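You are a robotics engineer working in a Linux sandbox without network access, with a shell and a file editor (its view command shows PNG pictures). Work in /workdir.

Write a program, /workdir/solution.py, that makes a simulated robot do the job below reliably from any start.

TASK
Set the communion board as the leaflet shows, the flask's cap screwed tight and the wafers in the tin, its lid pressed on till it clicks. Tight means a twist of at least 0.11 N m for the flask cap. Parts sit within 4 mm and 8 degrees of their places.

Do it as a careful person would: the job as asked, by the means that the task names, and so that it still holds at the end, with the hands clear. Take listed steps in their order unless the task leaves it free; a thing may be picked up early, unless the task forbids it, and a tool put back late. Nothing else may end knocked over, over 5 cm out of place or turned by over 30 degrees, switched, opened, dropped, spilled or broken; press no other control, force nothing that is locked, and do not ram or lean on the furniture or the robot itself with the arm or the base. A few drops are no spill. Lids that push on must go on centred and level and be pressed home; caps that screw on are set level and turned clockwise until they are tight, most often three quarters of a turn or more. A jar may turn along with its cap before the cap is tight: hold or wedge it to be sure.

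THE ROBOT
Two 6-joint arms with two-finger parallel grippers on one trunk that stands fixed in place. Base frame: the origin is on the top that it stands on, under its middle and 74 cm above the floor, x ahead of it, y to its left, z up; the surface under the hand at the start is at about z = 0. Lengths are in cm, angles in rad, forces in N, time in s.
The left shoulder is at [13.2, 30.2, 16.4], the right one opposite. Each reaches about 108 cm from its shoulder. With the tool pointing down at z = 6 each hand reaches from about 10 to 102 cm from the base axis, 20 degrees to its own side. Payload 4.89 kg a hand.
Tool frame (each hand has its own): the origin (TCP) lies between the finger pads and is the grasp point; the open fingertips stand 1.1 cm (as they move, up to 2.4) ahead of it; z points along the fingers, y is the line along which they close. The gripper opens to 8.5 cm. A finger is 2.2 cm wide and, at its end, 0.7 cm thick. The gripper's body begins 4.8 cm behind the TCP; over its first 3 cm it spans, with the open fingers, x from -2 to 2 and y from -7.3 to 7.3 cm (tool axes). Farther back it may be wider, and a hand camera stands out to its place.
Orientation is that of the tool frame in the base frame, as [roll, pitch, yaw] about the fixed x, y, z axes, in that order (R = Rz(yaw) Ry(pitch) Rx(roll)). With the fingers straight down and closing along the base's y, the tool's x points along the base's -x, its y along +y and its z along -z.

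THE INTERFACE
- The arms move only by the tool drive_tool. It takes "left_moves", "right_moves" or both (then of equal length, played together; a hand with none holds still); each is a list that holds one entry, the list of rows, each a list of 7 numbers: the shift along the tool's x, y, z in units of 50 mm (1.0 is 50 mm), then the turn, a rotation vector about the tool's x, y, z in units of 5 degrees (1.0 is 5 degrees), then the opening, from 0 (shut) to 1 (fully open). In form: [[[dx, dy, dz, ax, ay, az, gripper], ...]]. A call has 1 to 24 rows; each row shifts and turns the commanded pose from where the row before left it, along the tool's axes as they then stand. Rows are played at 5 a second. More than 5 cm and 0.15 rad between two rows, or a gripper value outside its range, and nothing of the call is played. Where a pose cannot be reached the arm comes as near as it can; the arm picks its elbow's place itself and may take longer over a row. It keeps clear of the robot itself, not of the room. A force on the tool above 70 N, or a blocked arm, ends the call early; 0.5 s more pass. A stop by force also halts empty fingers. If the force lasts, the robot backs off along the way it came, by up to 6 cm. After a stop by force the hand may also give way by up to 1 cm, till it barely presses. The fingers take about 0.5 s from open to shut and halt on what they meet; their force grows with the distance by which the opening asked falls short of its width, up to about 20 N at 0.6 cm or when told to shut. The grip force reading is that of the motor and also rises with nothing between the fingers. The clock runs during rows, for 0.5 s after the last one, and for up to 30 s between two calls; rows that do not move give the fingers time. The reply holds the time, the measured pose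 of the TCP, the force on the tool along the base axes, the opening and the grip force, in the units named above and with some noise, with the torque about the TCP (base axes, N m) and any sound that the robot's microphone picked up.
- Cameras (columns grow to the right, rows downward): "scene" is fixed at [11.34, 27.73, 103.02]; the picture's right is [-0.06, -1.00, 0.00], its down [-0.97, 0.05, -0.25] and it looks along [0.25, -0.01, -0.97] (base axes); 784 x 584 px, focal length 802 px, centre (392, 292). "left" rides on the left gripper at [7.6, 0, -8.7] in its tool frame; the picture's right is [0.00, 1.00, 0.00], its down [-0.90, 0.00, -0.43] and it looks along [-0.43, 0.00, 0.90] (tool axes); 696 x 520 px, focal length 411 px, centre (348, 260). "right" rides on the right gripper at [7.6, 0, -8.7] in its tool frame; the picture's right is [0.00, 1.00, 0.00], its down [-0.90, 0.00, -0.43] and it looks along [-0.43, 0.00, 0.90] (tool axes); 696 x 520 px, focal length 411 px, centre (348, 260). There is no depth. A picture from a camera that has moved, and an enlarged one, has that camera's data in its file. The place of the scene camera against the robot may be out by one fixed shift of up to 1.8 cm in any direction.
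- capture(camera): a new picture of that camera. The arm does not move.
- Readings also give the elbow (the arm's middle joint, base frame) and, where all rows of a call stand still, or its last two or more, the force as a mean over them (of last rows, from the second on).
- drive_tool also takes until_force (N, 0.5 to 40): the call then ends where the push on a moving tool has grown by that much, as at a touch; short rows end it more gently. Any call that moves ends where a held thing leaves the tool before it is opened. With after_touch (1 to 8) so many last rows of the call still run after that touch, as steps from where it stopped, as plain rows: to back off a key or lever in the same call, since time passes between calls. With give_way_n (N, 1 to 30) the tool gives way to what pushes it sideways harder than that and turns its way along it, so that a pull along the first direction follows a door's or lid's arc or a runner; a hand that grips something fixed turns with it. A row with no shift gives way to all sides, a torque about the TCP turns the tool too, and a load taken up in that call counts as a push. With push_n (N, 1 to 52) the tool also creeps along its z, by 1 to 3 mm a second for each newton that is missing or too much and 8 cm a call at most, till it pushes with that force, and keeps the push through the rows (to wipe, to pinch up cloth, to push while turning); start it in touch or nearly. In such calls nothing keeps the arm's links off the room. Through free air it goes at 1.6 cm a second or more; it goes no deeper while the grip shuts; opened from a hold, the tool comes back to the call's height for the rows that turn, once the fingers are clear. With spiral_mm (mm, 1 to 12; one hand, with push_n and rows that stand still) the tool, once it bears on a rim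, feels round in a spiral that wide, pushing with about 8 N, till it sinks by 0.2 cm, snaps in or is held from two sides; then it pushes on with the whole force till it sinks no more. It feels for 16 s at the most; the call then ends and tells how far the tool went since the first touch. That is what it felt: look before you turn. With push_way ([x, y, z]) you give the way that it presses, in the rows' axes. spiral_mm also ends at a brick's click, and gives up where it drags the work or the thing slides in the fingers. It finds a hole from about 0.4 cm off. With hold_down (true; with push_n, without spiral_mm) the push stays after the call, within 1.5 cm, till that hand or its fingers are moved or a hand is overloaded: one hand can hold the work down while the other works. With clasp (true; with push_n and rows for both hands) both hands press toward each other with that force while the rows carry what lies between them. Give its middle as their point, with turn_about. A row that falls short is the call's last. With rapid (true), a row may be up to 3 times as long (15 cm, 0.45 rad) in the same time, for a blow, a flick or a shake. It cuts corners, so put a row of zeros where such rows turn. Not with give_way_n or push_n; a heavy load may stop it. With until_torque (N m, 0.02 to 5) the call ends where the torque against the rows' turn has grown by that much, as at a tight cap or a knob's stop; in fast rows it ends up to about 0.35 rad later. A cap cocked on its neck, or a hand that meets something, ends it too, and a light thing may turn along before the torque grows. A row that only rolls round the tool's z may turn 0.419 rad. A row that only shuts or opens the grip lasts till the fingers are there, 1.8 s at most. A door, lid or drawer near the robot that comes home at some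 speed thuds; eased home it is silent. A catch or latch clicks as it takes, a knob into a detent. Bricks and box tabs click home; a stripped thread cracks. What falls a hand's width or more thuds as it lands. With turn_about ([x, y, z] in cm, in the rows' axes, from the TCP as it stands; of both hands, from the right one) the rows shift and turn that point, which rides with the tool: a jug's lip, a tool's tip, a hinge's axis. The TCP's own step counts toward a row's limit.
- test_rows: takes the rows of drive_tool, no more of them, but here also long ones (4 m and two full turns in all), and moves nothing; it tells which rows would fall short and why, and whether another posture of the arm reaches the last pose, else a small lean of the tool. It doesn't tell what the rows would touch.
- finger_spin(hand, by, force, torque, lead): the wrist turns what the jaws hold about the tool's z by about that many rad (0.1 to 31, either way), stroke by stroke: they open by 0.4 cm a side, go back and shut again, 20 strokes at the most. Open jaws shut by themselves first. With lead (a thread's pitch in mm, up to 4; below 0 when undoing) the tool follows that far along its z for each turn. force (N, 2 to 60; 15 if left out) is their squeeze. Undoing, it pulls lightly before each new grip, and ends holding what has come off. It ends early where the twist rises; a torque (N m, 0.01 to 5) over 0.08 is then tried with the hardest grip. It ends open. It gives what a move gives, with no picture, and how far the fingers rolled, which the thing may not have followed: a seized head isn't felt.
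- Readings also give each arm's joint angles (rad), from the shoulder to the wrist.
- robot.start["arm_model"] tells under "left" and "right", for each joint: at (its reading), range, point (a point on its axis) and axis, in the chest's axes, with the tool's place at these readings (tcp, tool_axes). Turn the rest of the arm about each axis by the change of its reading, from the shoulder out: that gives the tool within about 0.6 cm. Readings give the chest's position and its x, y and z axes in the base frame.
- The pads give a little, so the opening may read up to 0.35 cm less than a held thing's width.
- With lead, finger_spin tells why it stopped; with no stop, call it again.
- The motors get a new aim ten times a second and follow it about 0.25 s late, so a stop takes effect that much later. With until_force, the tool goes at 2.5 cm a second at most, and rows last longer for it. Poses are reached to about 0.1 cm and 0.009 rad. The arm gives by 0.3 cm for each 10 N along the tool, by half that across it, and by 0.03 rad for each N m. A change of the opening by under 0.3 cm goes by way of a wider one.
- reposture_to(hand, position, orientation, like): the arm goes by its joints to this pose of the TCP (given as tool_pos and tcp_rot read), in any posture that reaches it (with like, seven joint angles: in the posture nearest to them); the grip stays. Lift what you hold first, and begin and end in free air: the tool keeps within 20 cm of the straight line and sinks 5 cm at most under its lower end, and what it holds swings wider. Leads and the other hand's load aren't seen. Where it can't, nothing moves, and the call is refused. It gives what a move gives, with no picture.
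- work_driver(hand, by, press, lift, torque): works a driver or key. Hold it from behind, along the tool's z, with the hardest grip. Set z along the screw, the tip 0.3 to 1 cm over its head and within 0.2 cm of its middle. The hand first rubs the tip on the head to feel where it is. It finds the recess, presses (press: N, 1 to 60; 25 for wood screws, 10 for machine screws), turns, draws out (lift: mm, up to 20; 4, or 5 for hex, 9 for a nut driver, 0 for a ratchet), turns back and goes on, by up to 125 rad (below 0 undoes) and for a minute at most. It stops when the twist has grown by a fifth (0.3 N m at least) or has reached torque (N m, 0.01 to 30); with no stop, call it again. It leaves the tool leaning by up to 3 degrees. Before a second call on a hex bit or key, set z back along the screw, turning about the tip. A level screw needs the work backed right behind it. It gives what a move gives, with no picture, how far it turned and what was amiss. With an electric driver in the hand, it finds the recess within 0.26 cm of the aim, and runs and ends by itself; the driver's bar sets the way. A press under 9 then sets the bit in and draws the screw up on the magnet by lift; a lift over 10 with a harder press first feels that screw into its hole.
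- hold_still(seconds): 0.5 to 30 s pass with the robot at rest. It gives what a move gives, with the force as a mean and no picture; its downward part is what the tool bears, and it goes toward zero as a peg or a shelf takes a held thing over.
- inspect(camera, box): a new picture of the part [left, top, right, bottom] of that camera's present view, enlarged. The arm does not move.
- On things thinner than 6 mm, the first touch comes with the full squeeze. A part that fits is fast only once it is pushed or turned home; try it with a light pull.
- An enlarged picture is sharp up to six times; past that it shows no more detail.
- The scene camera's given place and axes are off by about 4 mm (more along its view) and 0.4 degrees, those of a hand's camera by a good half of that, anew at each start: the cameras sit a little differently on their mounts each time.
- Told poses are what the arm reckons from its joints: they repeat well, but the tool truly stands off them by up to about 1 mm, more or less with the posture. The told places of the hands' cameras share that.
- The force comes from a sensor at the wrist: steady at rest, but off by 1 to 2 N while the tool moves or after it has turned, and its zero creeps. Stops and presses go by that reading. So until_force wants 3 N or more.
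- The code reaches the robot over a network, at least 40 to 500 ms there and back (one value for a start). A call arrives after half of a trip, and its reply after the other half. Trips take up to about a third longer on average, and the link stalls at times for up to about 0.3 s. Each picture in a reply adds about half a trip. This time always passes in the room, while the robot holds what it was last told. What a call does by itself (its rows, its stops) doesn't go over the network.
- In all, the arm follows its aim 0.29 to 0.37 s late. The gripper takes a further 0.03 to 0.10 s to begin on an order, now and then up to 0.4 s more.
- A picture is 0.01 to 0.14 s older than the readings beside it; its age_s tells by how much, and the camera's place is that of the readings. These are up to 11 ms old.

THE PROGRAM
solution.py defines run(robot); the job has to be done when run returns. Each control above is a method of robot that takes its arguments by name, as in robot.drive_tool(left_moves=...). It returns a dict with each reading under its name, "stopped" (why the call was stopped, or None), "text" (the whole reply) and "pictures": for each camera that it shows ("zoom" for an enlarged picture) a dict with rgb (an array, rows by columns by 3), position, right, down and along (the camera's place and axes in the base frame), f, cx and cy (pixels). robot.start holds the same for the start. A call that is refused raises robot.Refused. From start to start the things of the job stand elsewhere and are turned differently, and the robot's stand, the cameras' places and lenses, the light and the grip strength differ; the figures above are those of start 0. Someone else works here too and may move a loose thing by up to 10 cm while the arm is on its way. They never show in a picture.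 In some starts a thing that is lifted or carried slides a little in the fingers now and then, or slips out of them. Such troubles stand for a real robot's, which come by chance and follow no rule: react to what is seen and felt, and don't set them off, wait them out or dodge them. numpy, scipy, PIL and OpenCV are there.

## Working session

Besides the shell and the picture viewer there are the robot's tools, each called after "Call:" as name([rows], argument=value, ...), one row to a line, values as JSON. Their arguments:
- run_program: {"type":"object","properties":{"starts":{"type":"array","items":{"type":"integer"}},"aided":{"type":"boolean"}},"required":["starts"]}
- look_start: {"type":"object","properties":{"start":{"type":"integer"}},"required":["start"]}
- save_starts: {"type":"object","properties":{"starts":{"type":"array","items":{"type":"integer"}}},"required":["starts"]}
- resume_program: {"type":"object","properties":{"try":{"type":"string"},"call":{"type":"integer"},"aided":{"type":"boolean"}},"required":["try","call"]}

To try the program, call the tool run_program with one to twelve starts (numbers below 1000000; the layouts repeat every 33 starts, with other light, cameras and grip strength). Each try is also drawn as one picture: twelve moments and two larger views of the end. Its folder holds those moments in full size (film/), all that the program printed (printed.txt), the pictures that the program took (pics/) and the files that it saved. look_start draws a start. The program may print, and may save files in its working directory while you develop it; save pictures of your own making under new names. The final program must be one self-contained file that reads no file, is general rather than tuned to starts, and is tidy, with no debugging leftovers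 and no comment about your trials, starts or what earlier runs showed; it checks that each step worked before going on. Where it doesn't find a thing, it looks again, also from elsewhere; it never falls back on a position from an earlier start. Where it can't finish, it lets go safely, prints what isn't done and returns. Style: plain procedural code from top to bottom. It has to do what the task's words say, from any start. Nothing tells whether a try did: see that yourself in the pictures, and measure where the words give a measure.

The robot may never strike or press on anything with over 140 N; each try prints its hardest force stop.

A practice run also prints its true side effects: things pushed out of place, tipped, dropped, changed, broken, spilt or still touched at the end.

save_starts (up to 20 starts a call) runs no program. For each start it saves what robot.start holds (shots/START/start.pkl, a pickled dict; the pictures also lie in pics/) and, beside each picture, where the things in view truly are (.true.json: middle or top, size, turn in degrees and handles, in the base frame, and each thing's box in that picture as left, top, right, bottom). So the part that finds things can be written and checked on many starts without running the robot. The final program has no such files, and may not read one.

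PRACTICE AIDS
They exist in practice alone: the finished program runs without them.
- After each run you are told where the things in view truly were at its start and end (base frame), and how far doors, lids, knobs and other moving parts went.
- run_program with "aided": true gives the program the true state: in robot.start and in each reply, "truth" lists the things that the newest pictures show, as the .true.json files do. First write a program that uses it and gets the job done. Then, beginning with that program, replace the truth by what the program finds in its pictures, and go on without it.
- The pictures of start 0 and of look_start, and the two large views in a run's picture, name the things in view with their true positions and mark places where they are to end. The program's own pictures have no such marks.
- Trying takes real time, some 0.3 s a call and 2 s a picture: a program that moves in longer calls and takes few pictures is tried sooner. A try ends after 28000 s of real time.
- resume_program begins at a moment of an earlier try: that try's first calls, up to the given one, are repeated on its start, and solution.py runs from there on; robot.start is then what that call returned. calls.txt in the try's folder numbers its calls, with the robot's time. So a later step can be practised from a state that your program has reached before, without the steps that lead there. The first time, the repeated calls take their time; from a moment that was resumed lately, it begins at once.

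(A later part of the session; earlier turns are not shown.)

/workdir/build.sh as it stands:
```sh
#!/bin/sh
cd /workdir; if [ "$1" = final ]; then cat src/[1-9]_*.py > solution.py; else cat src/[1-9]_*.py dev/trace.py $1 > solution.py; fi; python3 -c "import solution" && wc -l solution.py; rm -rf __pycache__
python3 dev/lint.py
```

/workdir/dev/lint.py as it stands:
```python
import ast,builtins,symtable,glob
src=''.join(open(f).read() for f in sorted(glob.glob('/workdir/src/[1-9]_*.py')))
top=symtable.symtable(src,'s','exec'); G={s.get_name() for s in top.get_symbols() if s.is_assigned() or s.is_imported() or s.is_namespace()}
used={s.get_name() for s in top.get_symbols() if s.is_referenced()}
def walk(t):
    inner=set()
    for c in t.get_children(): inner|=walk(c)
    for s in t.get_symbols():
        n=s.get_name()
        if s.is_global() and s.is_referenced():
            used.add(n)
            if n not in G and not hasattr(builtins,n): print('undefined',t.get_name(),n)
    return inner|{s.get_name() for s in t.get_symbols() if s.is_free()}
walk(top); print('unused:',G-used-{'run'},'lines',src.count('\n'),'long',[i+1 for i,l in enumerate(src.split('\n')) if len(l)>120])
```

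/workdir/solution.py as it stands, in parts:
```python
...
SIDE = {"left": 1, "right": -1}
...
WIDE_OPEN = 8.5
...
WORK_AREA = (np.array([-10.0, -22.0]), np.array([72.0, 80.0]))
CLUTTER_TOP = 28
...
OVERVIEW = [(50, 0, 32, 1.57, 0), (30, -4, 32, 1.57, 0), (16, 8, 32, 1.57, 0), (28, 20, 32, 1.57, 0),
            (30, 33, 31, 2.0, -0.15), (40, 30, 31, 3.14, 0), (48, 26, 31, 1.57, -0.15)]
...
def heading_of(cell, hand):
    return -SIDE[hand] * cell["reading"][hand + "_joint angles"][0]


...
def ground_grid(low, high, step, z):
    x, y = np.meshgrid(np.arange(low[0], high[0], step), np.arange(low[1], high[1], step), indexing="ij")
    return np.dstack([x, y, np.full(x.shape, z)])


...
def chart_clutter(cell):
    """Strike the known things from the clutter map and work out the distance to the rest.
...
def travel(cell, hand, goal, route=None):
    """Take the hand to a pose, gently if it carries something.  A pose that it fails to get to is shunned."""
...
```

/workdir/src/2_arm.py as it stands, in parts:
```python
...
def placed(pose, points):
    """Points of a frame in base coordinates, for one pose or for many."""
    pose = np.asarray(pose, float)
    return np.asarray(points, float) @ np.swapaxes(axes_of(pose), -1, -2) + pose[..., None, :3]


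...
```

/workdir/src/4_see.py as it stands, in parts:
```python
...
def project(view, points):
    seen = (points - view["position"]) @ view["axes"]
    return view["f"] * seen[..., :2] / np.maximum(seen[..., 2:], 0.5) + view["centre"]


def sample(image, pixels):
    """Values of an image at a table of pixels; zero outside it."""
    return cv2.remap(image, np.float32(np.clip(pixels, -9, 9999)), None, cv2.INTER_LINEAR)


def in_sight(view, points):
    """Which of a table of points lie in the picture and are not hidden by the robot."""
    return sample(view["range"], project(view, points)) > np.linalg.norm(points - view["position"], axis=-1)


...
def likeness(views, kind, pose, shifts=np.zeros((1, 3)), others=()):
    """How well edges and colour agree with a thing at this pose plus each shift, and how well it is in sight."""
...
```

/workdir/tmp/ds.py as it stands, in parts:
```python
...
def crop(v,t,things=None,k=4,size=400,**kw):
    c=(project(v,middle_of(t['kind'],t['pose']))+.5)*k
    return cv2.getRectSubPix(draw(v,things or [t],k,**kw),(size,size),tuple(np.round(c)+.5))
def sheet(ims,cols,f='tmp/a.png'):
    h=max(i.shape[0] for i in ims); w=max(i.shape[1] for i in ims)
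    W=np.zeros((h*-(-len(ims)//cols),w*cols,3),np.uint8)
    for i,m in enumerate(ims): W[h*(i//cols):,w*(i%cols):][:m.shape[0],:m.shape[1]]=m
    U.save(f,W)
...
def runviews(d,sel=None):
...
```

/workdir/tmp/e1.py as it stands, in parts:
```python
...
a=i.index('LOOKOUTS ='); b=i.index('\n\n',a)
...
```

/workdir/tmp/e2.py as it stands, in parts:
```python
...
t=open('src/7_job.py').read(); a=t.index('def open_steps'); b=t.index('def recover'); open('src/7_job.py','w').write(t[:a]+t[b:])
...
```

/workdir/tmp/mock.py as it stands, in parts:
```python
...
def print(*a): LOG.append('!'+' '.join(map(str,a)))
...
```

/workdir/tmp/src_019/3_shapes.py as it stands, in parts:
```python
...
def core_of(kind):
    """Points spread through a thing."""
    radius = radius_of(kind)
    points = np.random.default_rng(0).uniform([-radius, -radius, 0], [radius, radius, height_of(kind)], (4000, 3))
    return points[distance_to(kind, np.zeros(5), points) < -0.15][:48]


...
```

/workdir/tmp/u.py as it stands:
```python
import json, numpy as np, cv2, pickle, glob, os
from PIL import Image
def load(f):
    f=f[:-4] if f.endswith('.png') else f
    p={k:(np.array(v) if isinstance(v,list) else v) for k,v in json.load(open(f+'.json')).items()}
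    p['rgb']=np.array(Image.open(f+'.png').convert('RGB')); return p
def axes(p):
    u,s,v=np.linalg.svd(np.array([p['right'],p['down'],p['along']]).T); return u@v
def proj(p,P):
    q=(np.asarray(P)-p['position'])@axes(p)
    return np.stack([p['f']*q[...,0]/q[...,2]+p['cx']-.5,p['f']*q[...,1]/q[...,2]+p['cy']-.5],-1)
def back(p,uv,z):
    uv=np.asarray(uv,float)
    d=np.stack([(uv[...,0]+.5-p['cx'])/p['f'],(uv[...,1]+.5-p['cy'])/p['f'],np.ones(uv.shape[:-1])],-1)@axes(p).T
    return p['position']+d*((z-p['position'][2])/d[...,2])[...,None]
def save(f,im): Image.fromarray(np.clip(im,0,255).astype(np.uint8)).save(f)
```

View /workdir/runs/029_start22/film.png

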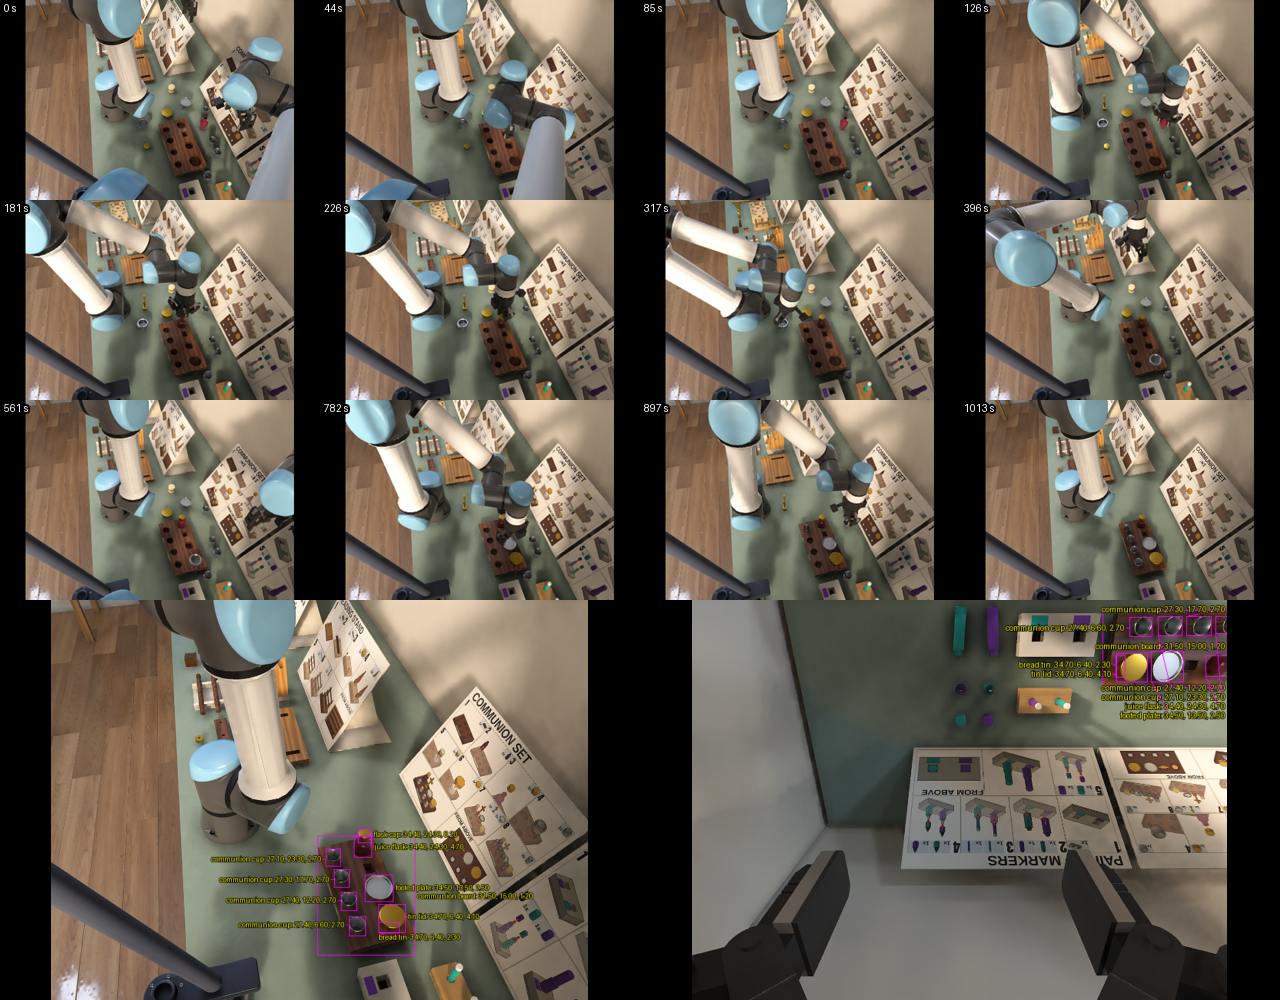

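View /workdir/runs/029_start23/film.png

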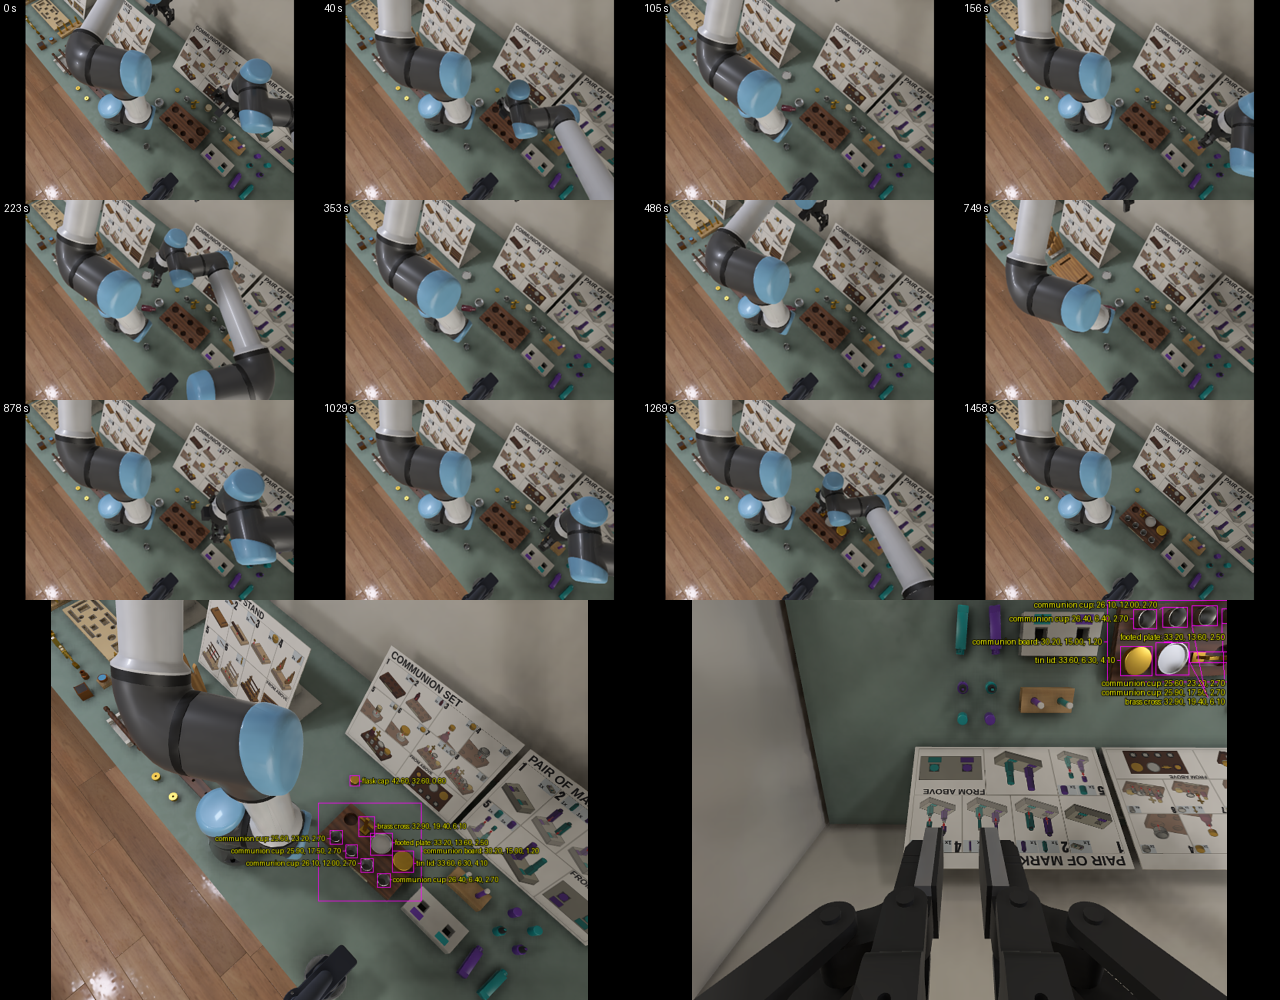

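```bash
cd /workdir && grep "stock 13" runs/029_start22/log.txt; sed -n '/do_step (.wafers/,/stock/p' runs/029_start22/log.txt | head -12 | cut -c1-200; grep "cand wafers" runs/029_start22/log.txt | cut -c1-120| head -50; cat tmp/when.py; python3 tmp/when.py 029_start22 wafer;  python3 tmp/when.py 029_start23 flask
```

```text
[36 60] stock 13.3s 10 views cap[16.95 18.18 -0.    0.02  0.  ] plate[40.87 36.68  0.    0.03 -0.  ] lid[30.2  33.44  0.   -0.01  0.  ] cup[37.04 -0.93  0.   -0.01 -0.  ] wafers[36.85 48.38 -0.    0.01 -0.  ] cup[44.87  7.36  0.    0.04  0.  ] flask[44.52 22.07  0.    0.04 -0.  ] cup[45.01 13.07  0.    0.02  0.  ] tin[17.45 29.36  0.    0.01  0.  ] cross[20.35 39.17  0.    1.15 -0.  ] cup[48.64 29.74  0.   -0.03  0.  ] missing []
[196 367] == do_step ('wafers', (8.8, 3.0), 1.25, 3.8)
[196 367] plan 0.2s wafers[36.85 48.38 -0.    0.01 -0.  ] left cost 2.6 pick [36.85 48.38  4.57  6.03  0.  ] park 0.00 
[199 373]   see wafers [-0.47  0.25 -0.    0.  ] 0.09/2.2 NO
[199 373]   see plate [-0.05  0.09 -0.    0.  ] 0.50/0.5 
[199 373]   see lid [-0.07  0.13  0.   -0.  ] 0.35/0.1 NO
[199 373]   see cross [0. 0. 0. 0.] 0.00/0.0 NO
[199 373] !! SETBACK the wafers is not where it was
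[199 373] == do_step ('wafers', (8.8, 3.0), 1.25, 3.8)
[203 379]    cand wafers 0.00
[203 379] stock 0.3s 2 views missing ['wafers']
[36 60]    cand wafers 0.00 0.62/3.8(37,48)
[203 379]    cand wafers 0.00
[207 387]    cand wafers 0.00
[207 387]    cand wafers 1.57
[211 401]    cand wafers 0.00
[211 401]    cand wafers 1.57
[222 420]    cand wafers 0.00
[222 420]    cand wafers 1.57 0.16/0.7(55,73)
[228 433]    cand wafers 0.00
[228 433]    cand wafers 1.57
[231 442]    cand wafers 0.00 0.30/9.8(37,48)
[231 442]    cand wafers 1.57 0.20/10.4(37,50)
[238 462]    cand wafers 0.00
[238 462]    cand wafers 1.57 0.15/5.4(52,63)
[241 471]    cand wafers 0.00
[241 471]    cand wafers 1.57 0.15/6.3(52,63)
[245 485]    cand wafers 0.00
[245 485]    cand wafers 1.57 0.15/6.3(52,63)
[248 493]    cand wafers 0.00
[248 493]    cand wafers 1.57 0.15/6.3(52,63)
[256 517]    cand wafers 0.00
[256 517]    cand wafers 1.57 0.15/6.3(52,63)
[260 537]    cand wafers 0.00
[260 537]    cand wafers 1.57 0.16/0.8(53,-20) 0.15/6.3(52,63)
[264 553]    cand wafers 0.00
[264 553]    cand wafers 1.57 0.16/0.8(53,-20) 0.15/6.3(52,63)
[267 564]    cand wafers 0.00
[267 564]    cand wafers 1.57 0.17/14.0(37,50) 0.16/0.8(53,-20) 0.15/6.3(52,63)
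[270 576]    cand wafers 0.00
[270 576]    cand wafers 1.57 0.18/14.4(37,50) 0.16/0.8(53,-20) 0.15/6.3(52,63)
[273 588]    cand wafers 0.00 0.29/14.2(37,48)
[273 588]    cand wafers 1.57 0.19/14.9(37,50) 0.16/0.8(53,-20) 0.15/6.4(52,63)
[277 603]    cand wafers 0.00 0.32/15.0(37,48)
[277 603]    cand wafers 1.57 0.21/15.8(37,50) 0.16/0.8(53,-20)
[280 618]    cand wafers 0.00 0.39/13.6(37,48)
[280 618]    cand wafers 1.57 0.25/14.4(37,50) 0.17/5.7(52,63) 0.16/0.8(53,-20)
[283 634]    cand wafers 0.00 0.43/12.8(37,48)
[283 634]    cand wafers 1.57 0.28/13.5(37,50) 0.18/5.6(53,60) 0.16/0.8(53,-20)
import pickle,sys,numpy as np
np.set_printoptions(precision=2,suppress=True)
P=pickle.load(open(f'runs/{sys.argv[1]}/data.pkl','rb')); last=None; n=0
for p in P:
    t=[(x['centre'],x['tilt']) for x in p['truth'] or [] if sys.argv[2] in x['name']]
    if t:
        if t!=last: print('(last same',n,')',p['call'],p['by'],t)
        last=t; n=p['call']
(last same 0 ) 6 survey [([36.8, 48.3, 1.7], 0)]
(last same 289 ) 297 pick_up [([36.8, 48.4, 1.7], 0)]
(last same 297 ) 304 line_up [([34.7, 6.5, 6.8], 1)]
(last same 304 ) 311 make_trip [([34.6, 6.4, 2.9], 0)]
(last same 329 ) 336 make_trip [([34.6, 6.5, 2.9], 0)]
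(last same 0 ) 5 survey [([42.6, 32.6, 0.8], 0)]
(last same 5 ) 8 survey [([22.3, 35.1, 1.8], 90), ([42.6, 32.6, 0.8], 0)]
(last same 30 ) 34 look_with [([42.6, 32.6, 0.8], 0)]
(last same 34 ) 38 search [([22.3, 35.1, 1.8], 90), ([42.6, 32.6, 0.8], 0)]
```

```bash
cd /workdir && ls runs/029_start23/film runs/029_start23/pics | head -40; head -12 runs/029_start23/calls.txt | cut -c1-250; python3 - <<'E'
import json,glob,pickle
for f in sorted(glob.glob('shots/23/**/*.true.json',recursive=True)):
    d=json.load(open(f)); d=d if isinstance(d,list) else d.get('things',d)
    print(f,[(t['name'],t.get('centre'),t.get('tilt')) for t in d if 'flask' in t['name']])
st=pickle.load(open('shots/23/start.pkl','rb')); print(st['left_joint angles'],st['left_tool_pos'])
E
```

```text
runs/029_start23/film:
00_0s.png
01_40s.png
02_105s.png
03_156s.png
04_223s.png
05_353s.png
06_486s.png
07_749s.png
08_878s.png
09_1029s.png
10_1269s.png
11_1458s.png

runs/029_start23/pics:
000_left.json
000_left.png
000_right.json
000_right.png
000_scene.json
000_scene.png
006_right.json
006_right.png
009_right.json
009_right.png
013_right.json
013_right.png
016_right.json
016_right.png
020_right.json
020_right.png
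023_right.json
023_right.png
027_right.json
027_right.png
032_right.json
032_right.png
037_right.json
037_right.png
042_right.json
1 0.2 s test_rows
2 4.3 s drive_tool
3 4.7 s test_rows
4 9.7 s drive_tool
5 9.8 s capture
6 10.1 s test_rows
7 13.3 s drive_tool
8 13.5 s capture
9 13.8 s test_rows
10 16.8 s drive_tool
11 16.9 s capture
12 17.2 s test_rows
shots/23/pics/000_left.true.json [('flask cap', [42.6, 32.6, 0.8], 0)]
shots/23/pics/000_right.true.json [('flask cap', [42.6, 32.6, 0.8], 0)]
shots/23/pics/000_scene.true.json [('flask cap', [42.6, 32.6, 0.8], 0)]
[-0.588, -0.058, 0.0, 1.705, 1.648, 1.571, -0.588] [52.24, 56.78, 31.63]
```

```bash
cd /workdir && python3 - <<'E'
from PIL import Image
ims=[Image.open('runs/029_start23/film/'+f) for f in ('00_0s.png','01_40s.png','02_105s.png','04_223s.png')]
print(ims[0].size)
w,h=ims[0].size
box=(int(w*.22),int(h*.38),int(w*.62),int(h*.78))
W=Image.new('RGB',(1400,1000))
for i,m in enumerate(ims): W.paste(m.crop(box).resize((700,500),Image.LANCZOS),(700*(i%2),500*(i//2)))
W.save('tmp/a.png')
E
```

```text
(640, 400)
```

View /workdir/tmp/a.png

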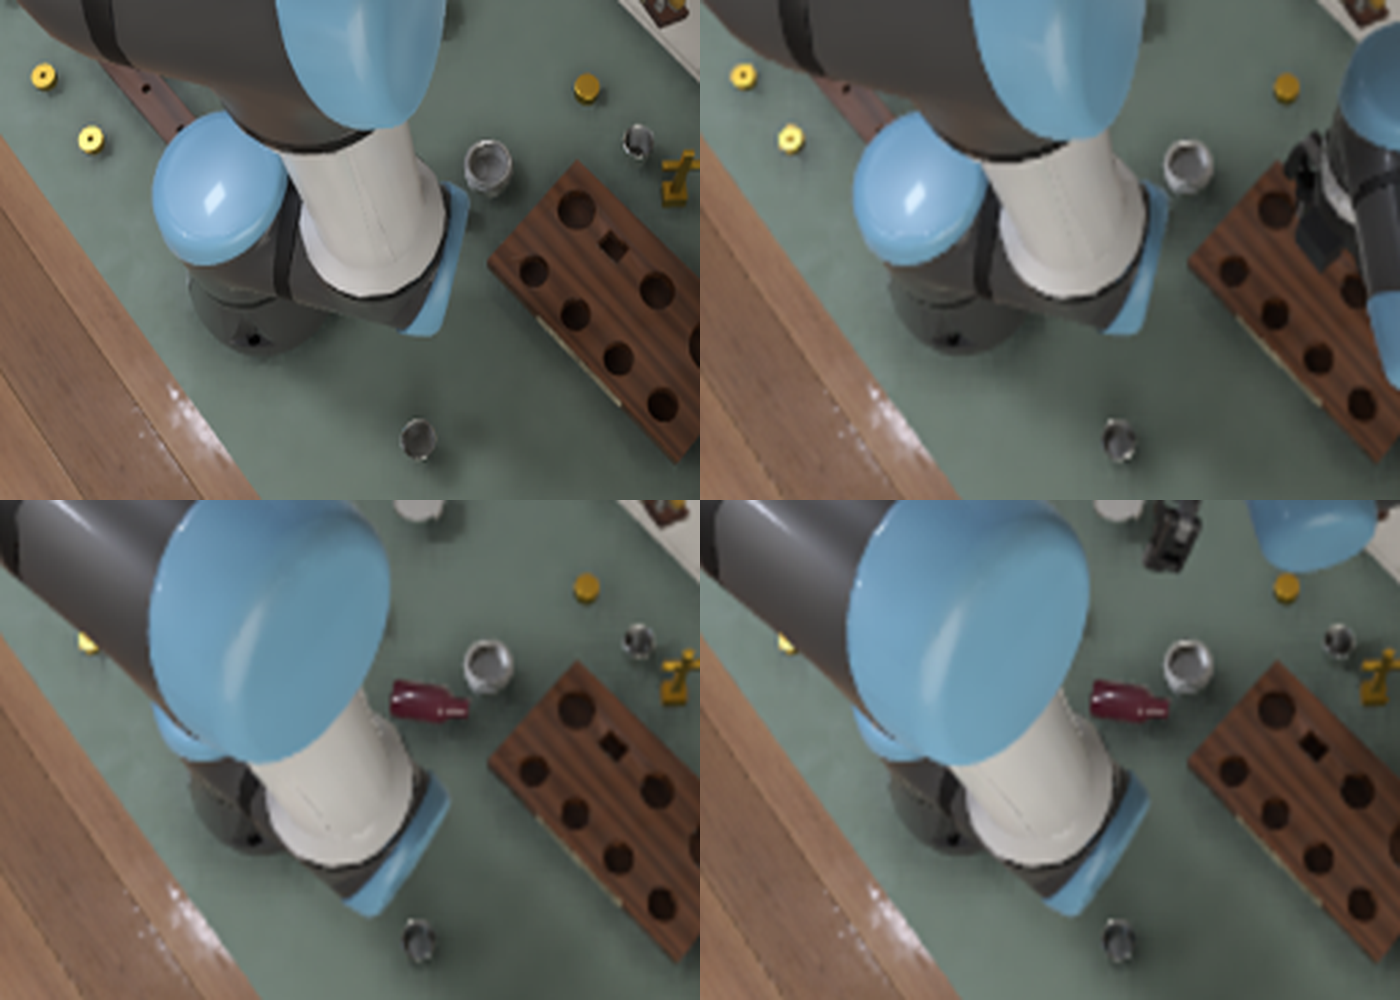

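```bash
cd /workdir && cat > dev/exp.py <<'E'

def run(robot):
    start = robot.start
    cell = {"robot": robot, "reading": start, "heard": "", "worker": "right", "load": {}, "mount": {}, "greens": {},
            "things": [], "views": [], "seen": set(), "fallen": set(), "doubted": set(),
            "gap": dict.fromkeys(SIDE, WIDE_OPEN), "shunned": {hand: [] for hand in SIDE},
            "base": {hand: np.add(start["arm_model"][hand]["point"][0], start["chest position"]) for hand in SIDE},
            "clutter": np.full(ground_grid(*WORK_AREA, 1.0, 0).shape[:2], CLUTTER_TOP)}
    cell["first heading"] = heading_of(cell, "left")
    chart_clutter(cell)
    print(start['left_joint angles'])
    for pose in OVERVIEW[:3]:
        travel(cell,'right',np.array(pose,float))
    r=robot.capture(camera='right')
    print([(t['name'],t['centre'],t['tilt'],t['yaw']) for t in r['truth'] if 'flask' in t['name']])
E
cat src/[1-9]_*.py dev/exp.py > solution.py
```

```text
(no output)
```

Call:
run_program(starts=[23,56], aided=true)

```text
start 23: the program ran to its end; ended at 12 s after 7 calls; force stops 0; side effects: none; picture: runs/030_start23/film.png
truly, at the start (base frame, cm): communion board middle [30.2, 15.0, 1.2], turned -87.0 degrees; communion cup middle [41.6, 24.4, 1.9], turned 172.0 degrees; communion cup middle [42.8, -0.5, 1.9], turned -80.0 degrees; communion cup middle [7.3, 19.8, 1.9], turned -171.0 degrees; communion cup middle [43.5, 5.8, 1.9], turned 108.0 degrees; bread tin middle [29.0, 33.6, 1.5], turned -38.0 degrees; wafer pack middle [47.0, 12.6, 1.7], turned -143.0 degrees; brass cross middle [41.6, 18.8, 5.3], turned -41.0 degrees; flask cap middle [42.6, 32.6, 0.8], turned 92.0 degrees; ink cartridge middle [41.5, -7.2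, 5.0], turned -90.0 degrees; ink cartridge middle [41.5, -12.8, 5.0], turned -90.0 degrees; cartridge block middle [41.5, -10.0, 1.4], turned -90.0 degrees; filling stand middle [29.0, -9.0, 1.9], turned -90.0 degrees; bible stand leaflet middle [45.3, 81.0, 13.3], turned -90.0 degrees; communion leaflet middle [61.9, 25.5, 13.3], turned -90.0 degrees; marker tip middle [39.0, -22.0, 2.8], turned 90.0 degrees
truly, at the end (base frame, cm): communion board middle [30.2, 15.0, 1.2], turned -87.0 degrees; communion cup middle [41.6, 24.4, 1.9], turned 172.0 degrees; communion cup middle [42.8, -0.5, 1.9], turned -80.0 degrees; communion cup middle [7.3, 19.8, 1.9], turned -171.0 degrees; communion cup middle [43.5, 5.8, 1.9], turned 108.0 degrees; juice flask middle [22.3, 35.1, 1.8], turned -141.0 degrees; bread tin middle [29.0, 33.6, 1.5], turned -38.0 degrees; wafer pack middle [47.0, 12.6, 1.7], turned -143.0 degrees; footed plate middle [35.3, 51.7, 1.7], turned -23.0 degrees; brass cross middle [41.6, 18.8, 5.3], turned -41.0 degrees; flask cap middle [42.6, 32.6, 0.8], turned 92.0 degrees; tin lid middle [23.0, 47.4, 0.9], turned -89.0 degrees; bible stand leaflet middle [45.3, 81.0, 13.3], turned -90.0 degrees; filling stand middle [29.0, -9.0, 1.9], turned -90.0 degrees; communion leaflet middle [61.9, 25.5, 13.3], turned -90.0 degrees; marker barrel middle [28.3, -21.6, 1.1], turned -85.0 degrees
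[-0.588, -0.058, 0.0, 1.705, 1.648, 1.571, -0.588]
[('juice flask', [22.3, 35.1, 1.8], 90, -141.0), ('flask cap', [42.6, 32.6, 0.8], 0, 92.0)]

start 56: the program ran to its end; ended at 12 s after 7 calls; force stops 0; side effects: none; picture: runs/030_start56/film.png
truly, at the start (base frame, cm): communion board middle [30.2, 15.0, 1.2], turned -87.0 degrees; communion cup middle [41.6, 24.4, 1.9], turned 172.0 degrees; communion cup middle [42.8, -0.6, 1.9], turned -80.0 degrees; communion cup middle [43.5, 5.8, 1.9], turned 108.0 degrees; juice flask middle [22.3, 35.1, 1.8], turned -141.0 degrees; bread tin middle [29.0, 33.6, 1.5], turned -38.0 degrees; wafer pack middle [47.0, 12.5, 1.7], turned -143.0 degrees; footed plate middle [35.3, 51.6, 1.7], turned -23.0 degrees; brass cross middle [41.6, 18.8, 5.3], turned -41.0 degrees; flask cap middle [42.6, 32.6, 0.8], turned 92.0 degrees; tin lid middle [23.0, 47.3, 0.9], turned -89.0 degrees; marker leaflet middle [61.9, -18.0, 13.3], turned -90.0 degrees; ink cartridge middle [41.5, -7.2, 5.0], turned -90.0 degrees; ink cartridge middle [41.5, -12.8, 5.0], turned -90.0 degrees; communion leaflet middle [61.9, 25.5, 13.3], turned -90.0 degrees; bible stand leaflet middle [45.4, 81.0, 13.3], turned -90.0 degrees
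truly, at the end (base frame, cm): communion board middle [30.2, 15.0, 1.2], turned -87.0 degrees; communion cup middle [41.6, 24.4, 1.9], turned 172.0 degrees; communion cup middle [42.8, -0.6, 1.9], turned -80.0 degrees; communion cup middle [7.3, 19.8, 1.9], turned -171.0 degrees; communion cup middle [43.5, 5.8, 1.9], turned 108.0 degrees; juice flask middle [22.3, 35.1, 1.8], turned -141.0 degrees; bread tin middle [29.0, 33.6, 1.5], turned -38.0 degrees; wafer pack middle [47.0, 12.5, 1.7], turned -143.0 degrees; footed plate middle [35.3, 51.6, 1.7], turned -23.0 degrees; brass cross middle [41.6, 18.8, 5.3], turned -41.0 degrees; flask cap middle [42.6, 32.6, 0.8], turned 92.0 degrees; tin lid middle [23.0, 47.3, 0.9], turned -89.0 degrees; bible stand leaflet middle [45.4, 81.0, 13.3], turned -90.0 degrees; filling stand middle [29.0, -9.0, 1.9], turned -90.0 degrees; communion leaflet middle [61.9, 25.5, 13.3], turned -90.0 degrees; ink cartridge middle [41.5, -7.2, 5.0], turned -90.0 degrees
[-0.562, 0.0, 0.0, 1.696, 1.696, 1.571, -0.562]
[('juice flask', [22.3, 35.1, 1.8], 90, -141.0), ('flask cap', [42.6, 32.6, 0.8], 0, 92.0)]
```

```bash
cd /workdir && ./build.sh >/dev/null; python3 - <<'E'
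import json,glob,pickle,collections,numpy as np
NAME={'communion cup':'cup','juice flask':'flask','wafer pack':'wafers','footed plate':'plate','brass cross':'cross','flask cap':'cap','tin lid':'lid','bread tin':'tin','communion board':'board'}
L=collections.defaultdict(dict)
for f in sorted(glob.glob('shots/*/pics/*.true.json')):
    s=int(f.split('/')[1])%33
    d=json.load(open(f)); d=d if isinstance(d,list) else d.get('things',d)
    for t in d:
        if t['name'] in NAME:
            k=NAME[t['name']]
            key=(k,round(t['centre'][0]/3),round(t['centre'][1]/3)) if k=='cup' else k
            L[s][key]=(k,t['centre'],t['tilt'],t['yaw'])
for s in sorted(L):
    v=list(L[s].values()); ks=[x[0] for x in v]
    print(s,'miss',[k for k in NAME.values() if k not in ks],'cups',ks.count('cup'),'tilted',[x for x in v if x[2]>3],'near',[(x[0],x[1][:2],round(np.hypot(x[1][0]-6,x[1][1]-42),1)) for x in v if np.hypot(x[1][0]-6,x[1][1]-42)<19])
print(sorted(int(x.split('/')[1]) for x in glob.glob('shots/*')))
E
```

```text
0 miss ['tin'] cups 4 tilted [] near []
1 miss [] cups 4 tilted [] near [('lid', [19.5, 47.1], np.float64(14.4))]
2 miss [] cups 4 tilted [] near [('cross', [18.1, 31.5], np.float64(16.0)), ('lid', [20.1, 44.3], np.float64(14.3))]
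3 miss [] cups 4 tilted [] near [('cup', [4.4, 24.2], np.float64(17.9)), ('flask', [17.8, 40.6], np.float64(11.9))]
4 miss ['cross'] cups 4 tilted [] near [('tin', [4.7, 27.7], np.float64(14.4))]
5 miss [] cups 4 tilted [] near [('lid', [17.5, 34.1], np.float64(14.0))]
6 miss [] cups 4 tilted [] near [('cup', [22.1, 36.0], np.float64(17.2))]
7 miss [] cups 4 tilted [] near [('tin', [18.4, 40.3], np.float64(12.5))]
8 miss ['lid'] cups 3 tilted [] near [('tin', [18.8, 34.3], np.float64(14.9)), ('wafers', [17.2, 54.1], np.float64(16.5))]
9 miss ['lid'] cups 4 tilted [] near []
10 miss ['wafers'] cups 4 tilted [] near [('cup', [10.6, 30.3], np.float64(12.6)), ('cross', [22.9, 36.6], np.float64(17.7))]
11 miss [] cups 4 tilted [] near [('plate', [19.0, 42.5], np.float64(13.0))]
12 miss [] cups 4 tilted [] near [('tin', [20.2, 43.1], np.float64(14.2)), ('wafers', [11.5, 31.4], np.float64(11.9)), ('lid', [19.3, 31.3], np.float64(17.1))]
13 miss ['flask', 'lid'] cups 4 tilted [] near []
14 miss [] cups 4 tilted [] near [('cap', [14.3, 34.0], np.float64(11.5))]
15 miss [] cups 4 tilted [] near [('cup', [19.1, 39.5], np.float64(13.3)), ('wafers', [18.8, 45.6], np.float64(13.3))]
16 miss ['tin'] cups 4 tilted [] near [('flask', [23.3, 34.9], np.float64(18.7))]
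17 miss [] cups 4 tilted [] near [('cap', [7.6, 28.4], np.float64(13.7))]
18 miss [] cups 4 tilted [] near [('cross', [14.7, 25.2], np.float64(18.9)), ('cap', [20.6, 34.8], np.float64(16.3))]
19 miss [] cups 4 tilted [] near [('wafers', [23.8, 39.6], np.float64(18.0)), ('lid', [13.1, 27.9], np.float64(15.8))]
20 miss [] cups 4 tilted [] near [('flask', [14.2, 25.5], np.float64(18.4)), ('lid', [19.2, 38.9], np.float64(13.6))]
21 miss [] cups 4 tilted [] near [('cross', [18.7, 38.2], np.float64(13.3))]
22 miss ['cross'] cups 4 tilted [] near [('tin', [17.4, 29.3], np.float64(17.1))]
23 miss ['flask', 'plate', 'lid'] cups 4 tilted [] near []
24 miss ['wafers'] cups 4 tilted [] near [('tin', [18.1, 33.6], np.float64(14.7))]
25 miss ['lid'] cups 4 tilted [] near []
26 miss [] cups 4 tilted [] near [('lid', [19.2, 40.4], np.float64(13.3))]
27 miss [] cups 3 tilted [] near []
28 miss ['lid'] cups 4 tilted [] near []
29 miss ['tin'] cups 4 tilted [] near [('cup', [18.4, 42.7], np.float64(12.4))]
30 miss [] cups 4 tilted [] near [('plate', [15.7, 25.8], np.float64(18.9)), ('lid', [22.4, 36.7], np.float64(17.2))]
31 miss [] cups 4 tilted [] near []
32 miss [] cups 3 tilted [] near [('wafers', [22.7, 47.3], np.float64(17.5)), ('lid', [20.3, 39.9], np.float64(14.5))]
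[0, 1, 2, 3, 4, 5, 6, 7, 8, 9, 10, 11, 12, 13, 14, 15, 16, 17, 18, 19, 20, 21, 22, 23, 24, 25, 26, 27, 28, 29, 30, 31, 32]
```

```bash
cd /workdir && python3 - <<'E'
exec(open('tmp/ds.py').read())
V=runviews('runs/029_start22',lambda p:p['call'] in (199,203,207,231,297) or p['call']<25)
pose=np.array([36.86,48.39,0,0,0]); t=dict(kind='wafers',pose=pose); ims=[]
for v in V:
    core=placed(pose,core_of('wafers'))[None]
    if not in_sight(v,core).all(): continue
    px=project(v,core); rgb=sample(v['rgb'].astype(np.float32),px)[0]
    soft=np.log(rgb+8); tint=soft[:,::2]-soft[:,1:2]
    g=v['cell']['greens'][v['camera']]; tt=np.arange(-0.35,0.15,0.005)[list(np.unravel_index(g.argmax(),g.shape))]+.0025
    print(v['call'],v['camera'],np.median(rgb,0),np.median(tint,0)-tt,tt,likeness([v],'wafers',pose))
    if v['call']>100: ims.append(v['rgb'].astype(np.uint8))
sheet(ims[:4],2)
E
```

```text
6 right [251.403 230.885 173.486] [ 0.137 -0.144] [-0.047 -0.122] (array([0.13]), array([0.341]))
12 right [174.535 150.859 110.303] [ 0.189 -0.171] [-0.047 -0.122] (array([0.601]), array([0.387]))
15 right [247.186 220.716 176.185] [ 0.172 -0.093] [-0.047 -0.122] (array([0.681]), array([0.559]))
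19 right [245.391 216.407 173.467] [ 0.17 -0.09] [-0.047 -0.122] (array([0.725]), array([0.832]))
22 right [253.855 228.862 183.983] [ 0.152 -0.088] [-0.047 -0.122] (array([0.719]), array([0.836]))
199 left [240.351 227.953 187.337] [ 0.103 -0.036] [-0.047 -0.147] (array([0.05]), array([2.25]))
203 left [252.543 242.964 203.913] [ 0.085 -0.024] [-0.047 -0.147] (array([0.]), array([1.443]))
207 left [247.541 236.094 195.594] [ 0.095 -0.031] [-0.047 -0.147] (array([0.113]), array([1.448]))
231 right [242.369 213.67  170.474] [ 0.17  -0.093] [-0.047 -0.122] (array([0.789]), array([1.368]))
297 left [202.24  177.057 139.195] [ 0.17  -0.082] [-0.047 -0.147] (array([0.516]), array([2.087]))
```

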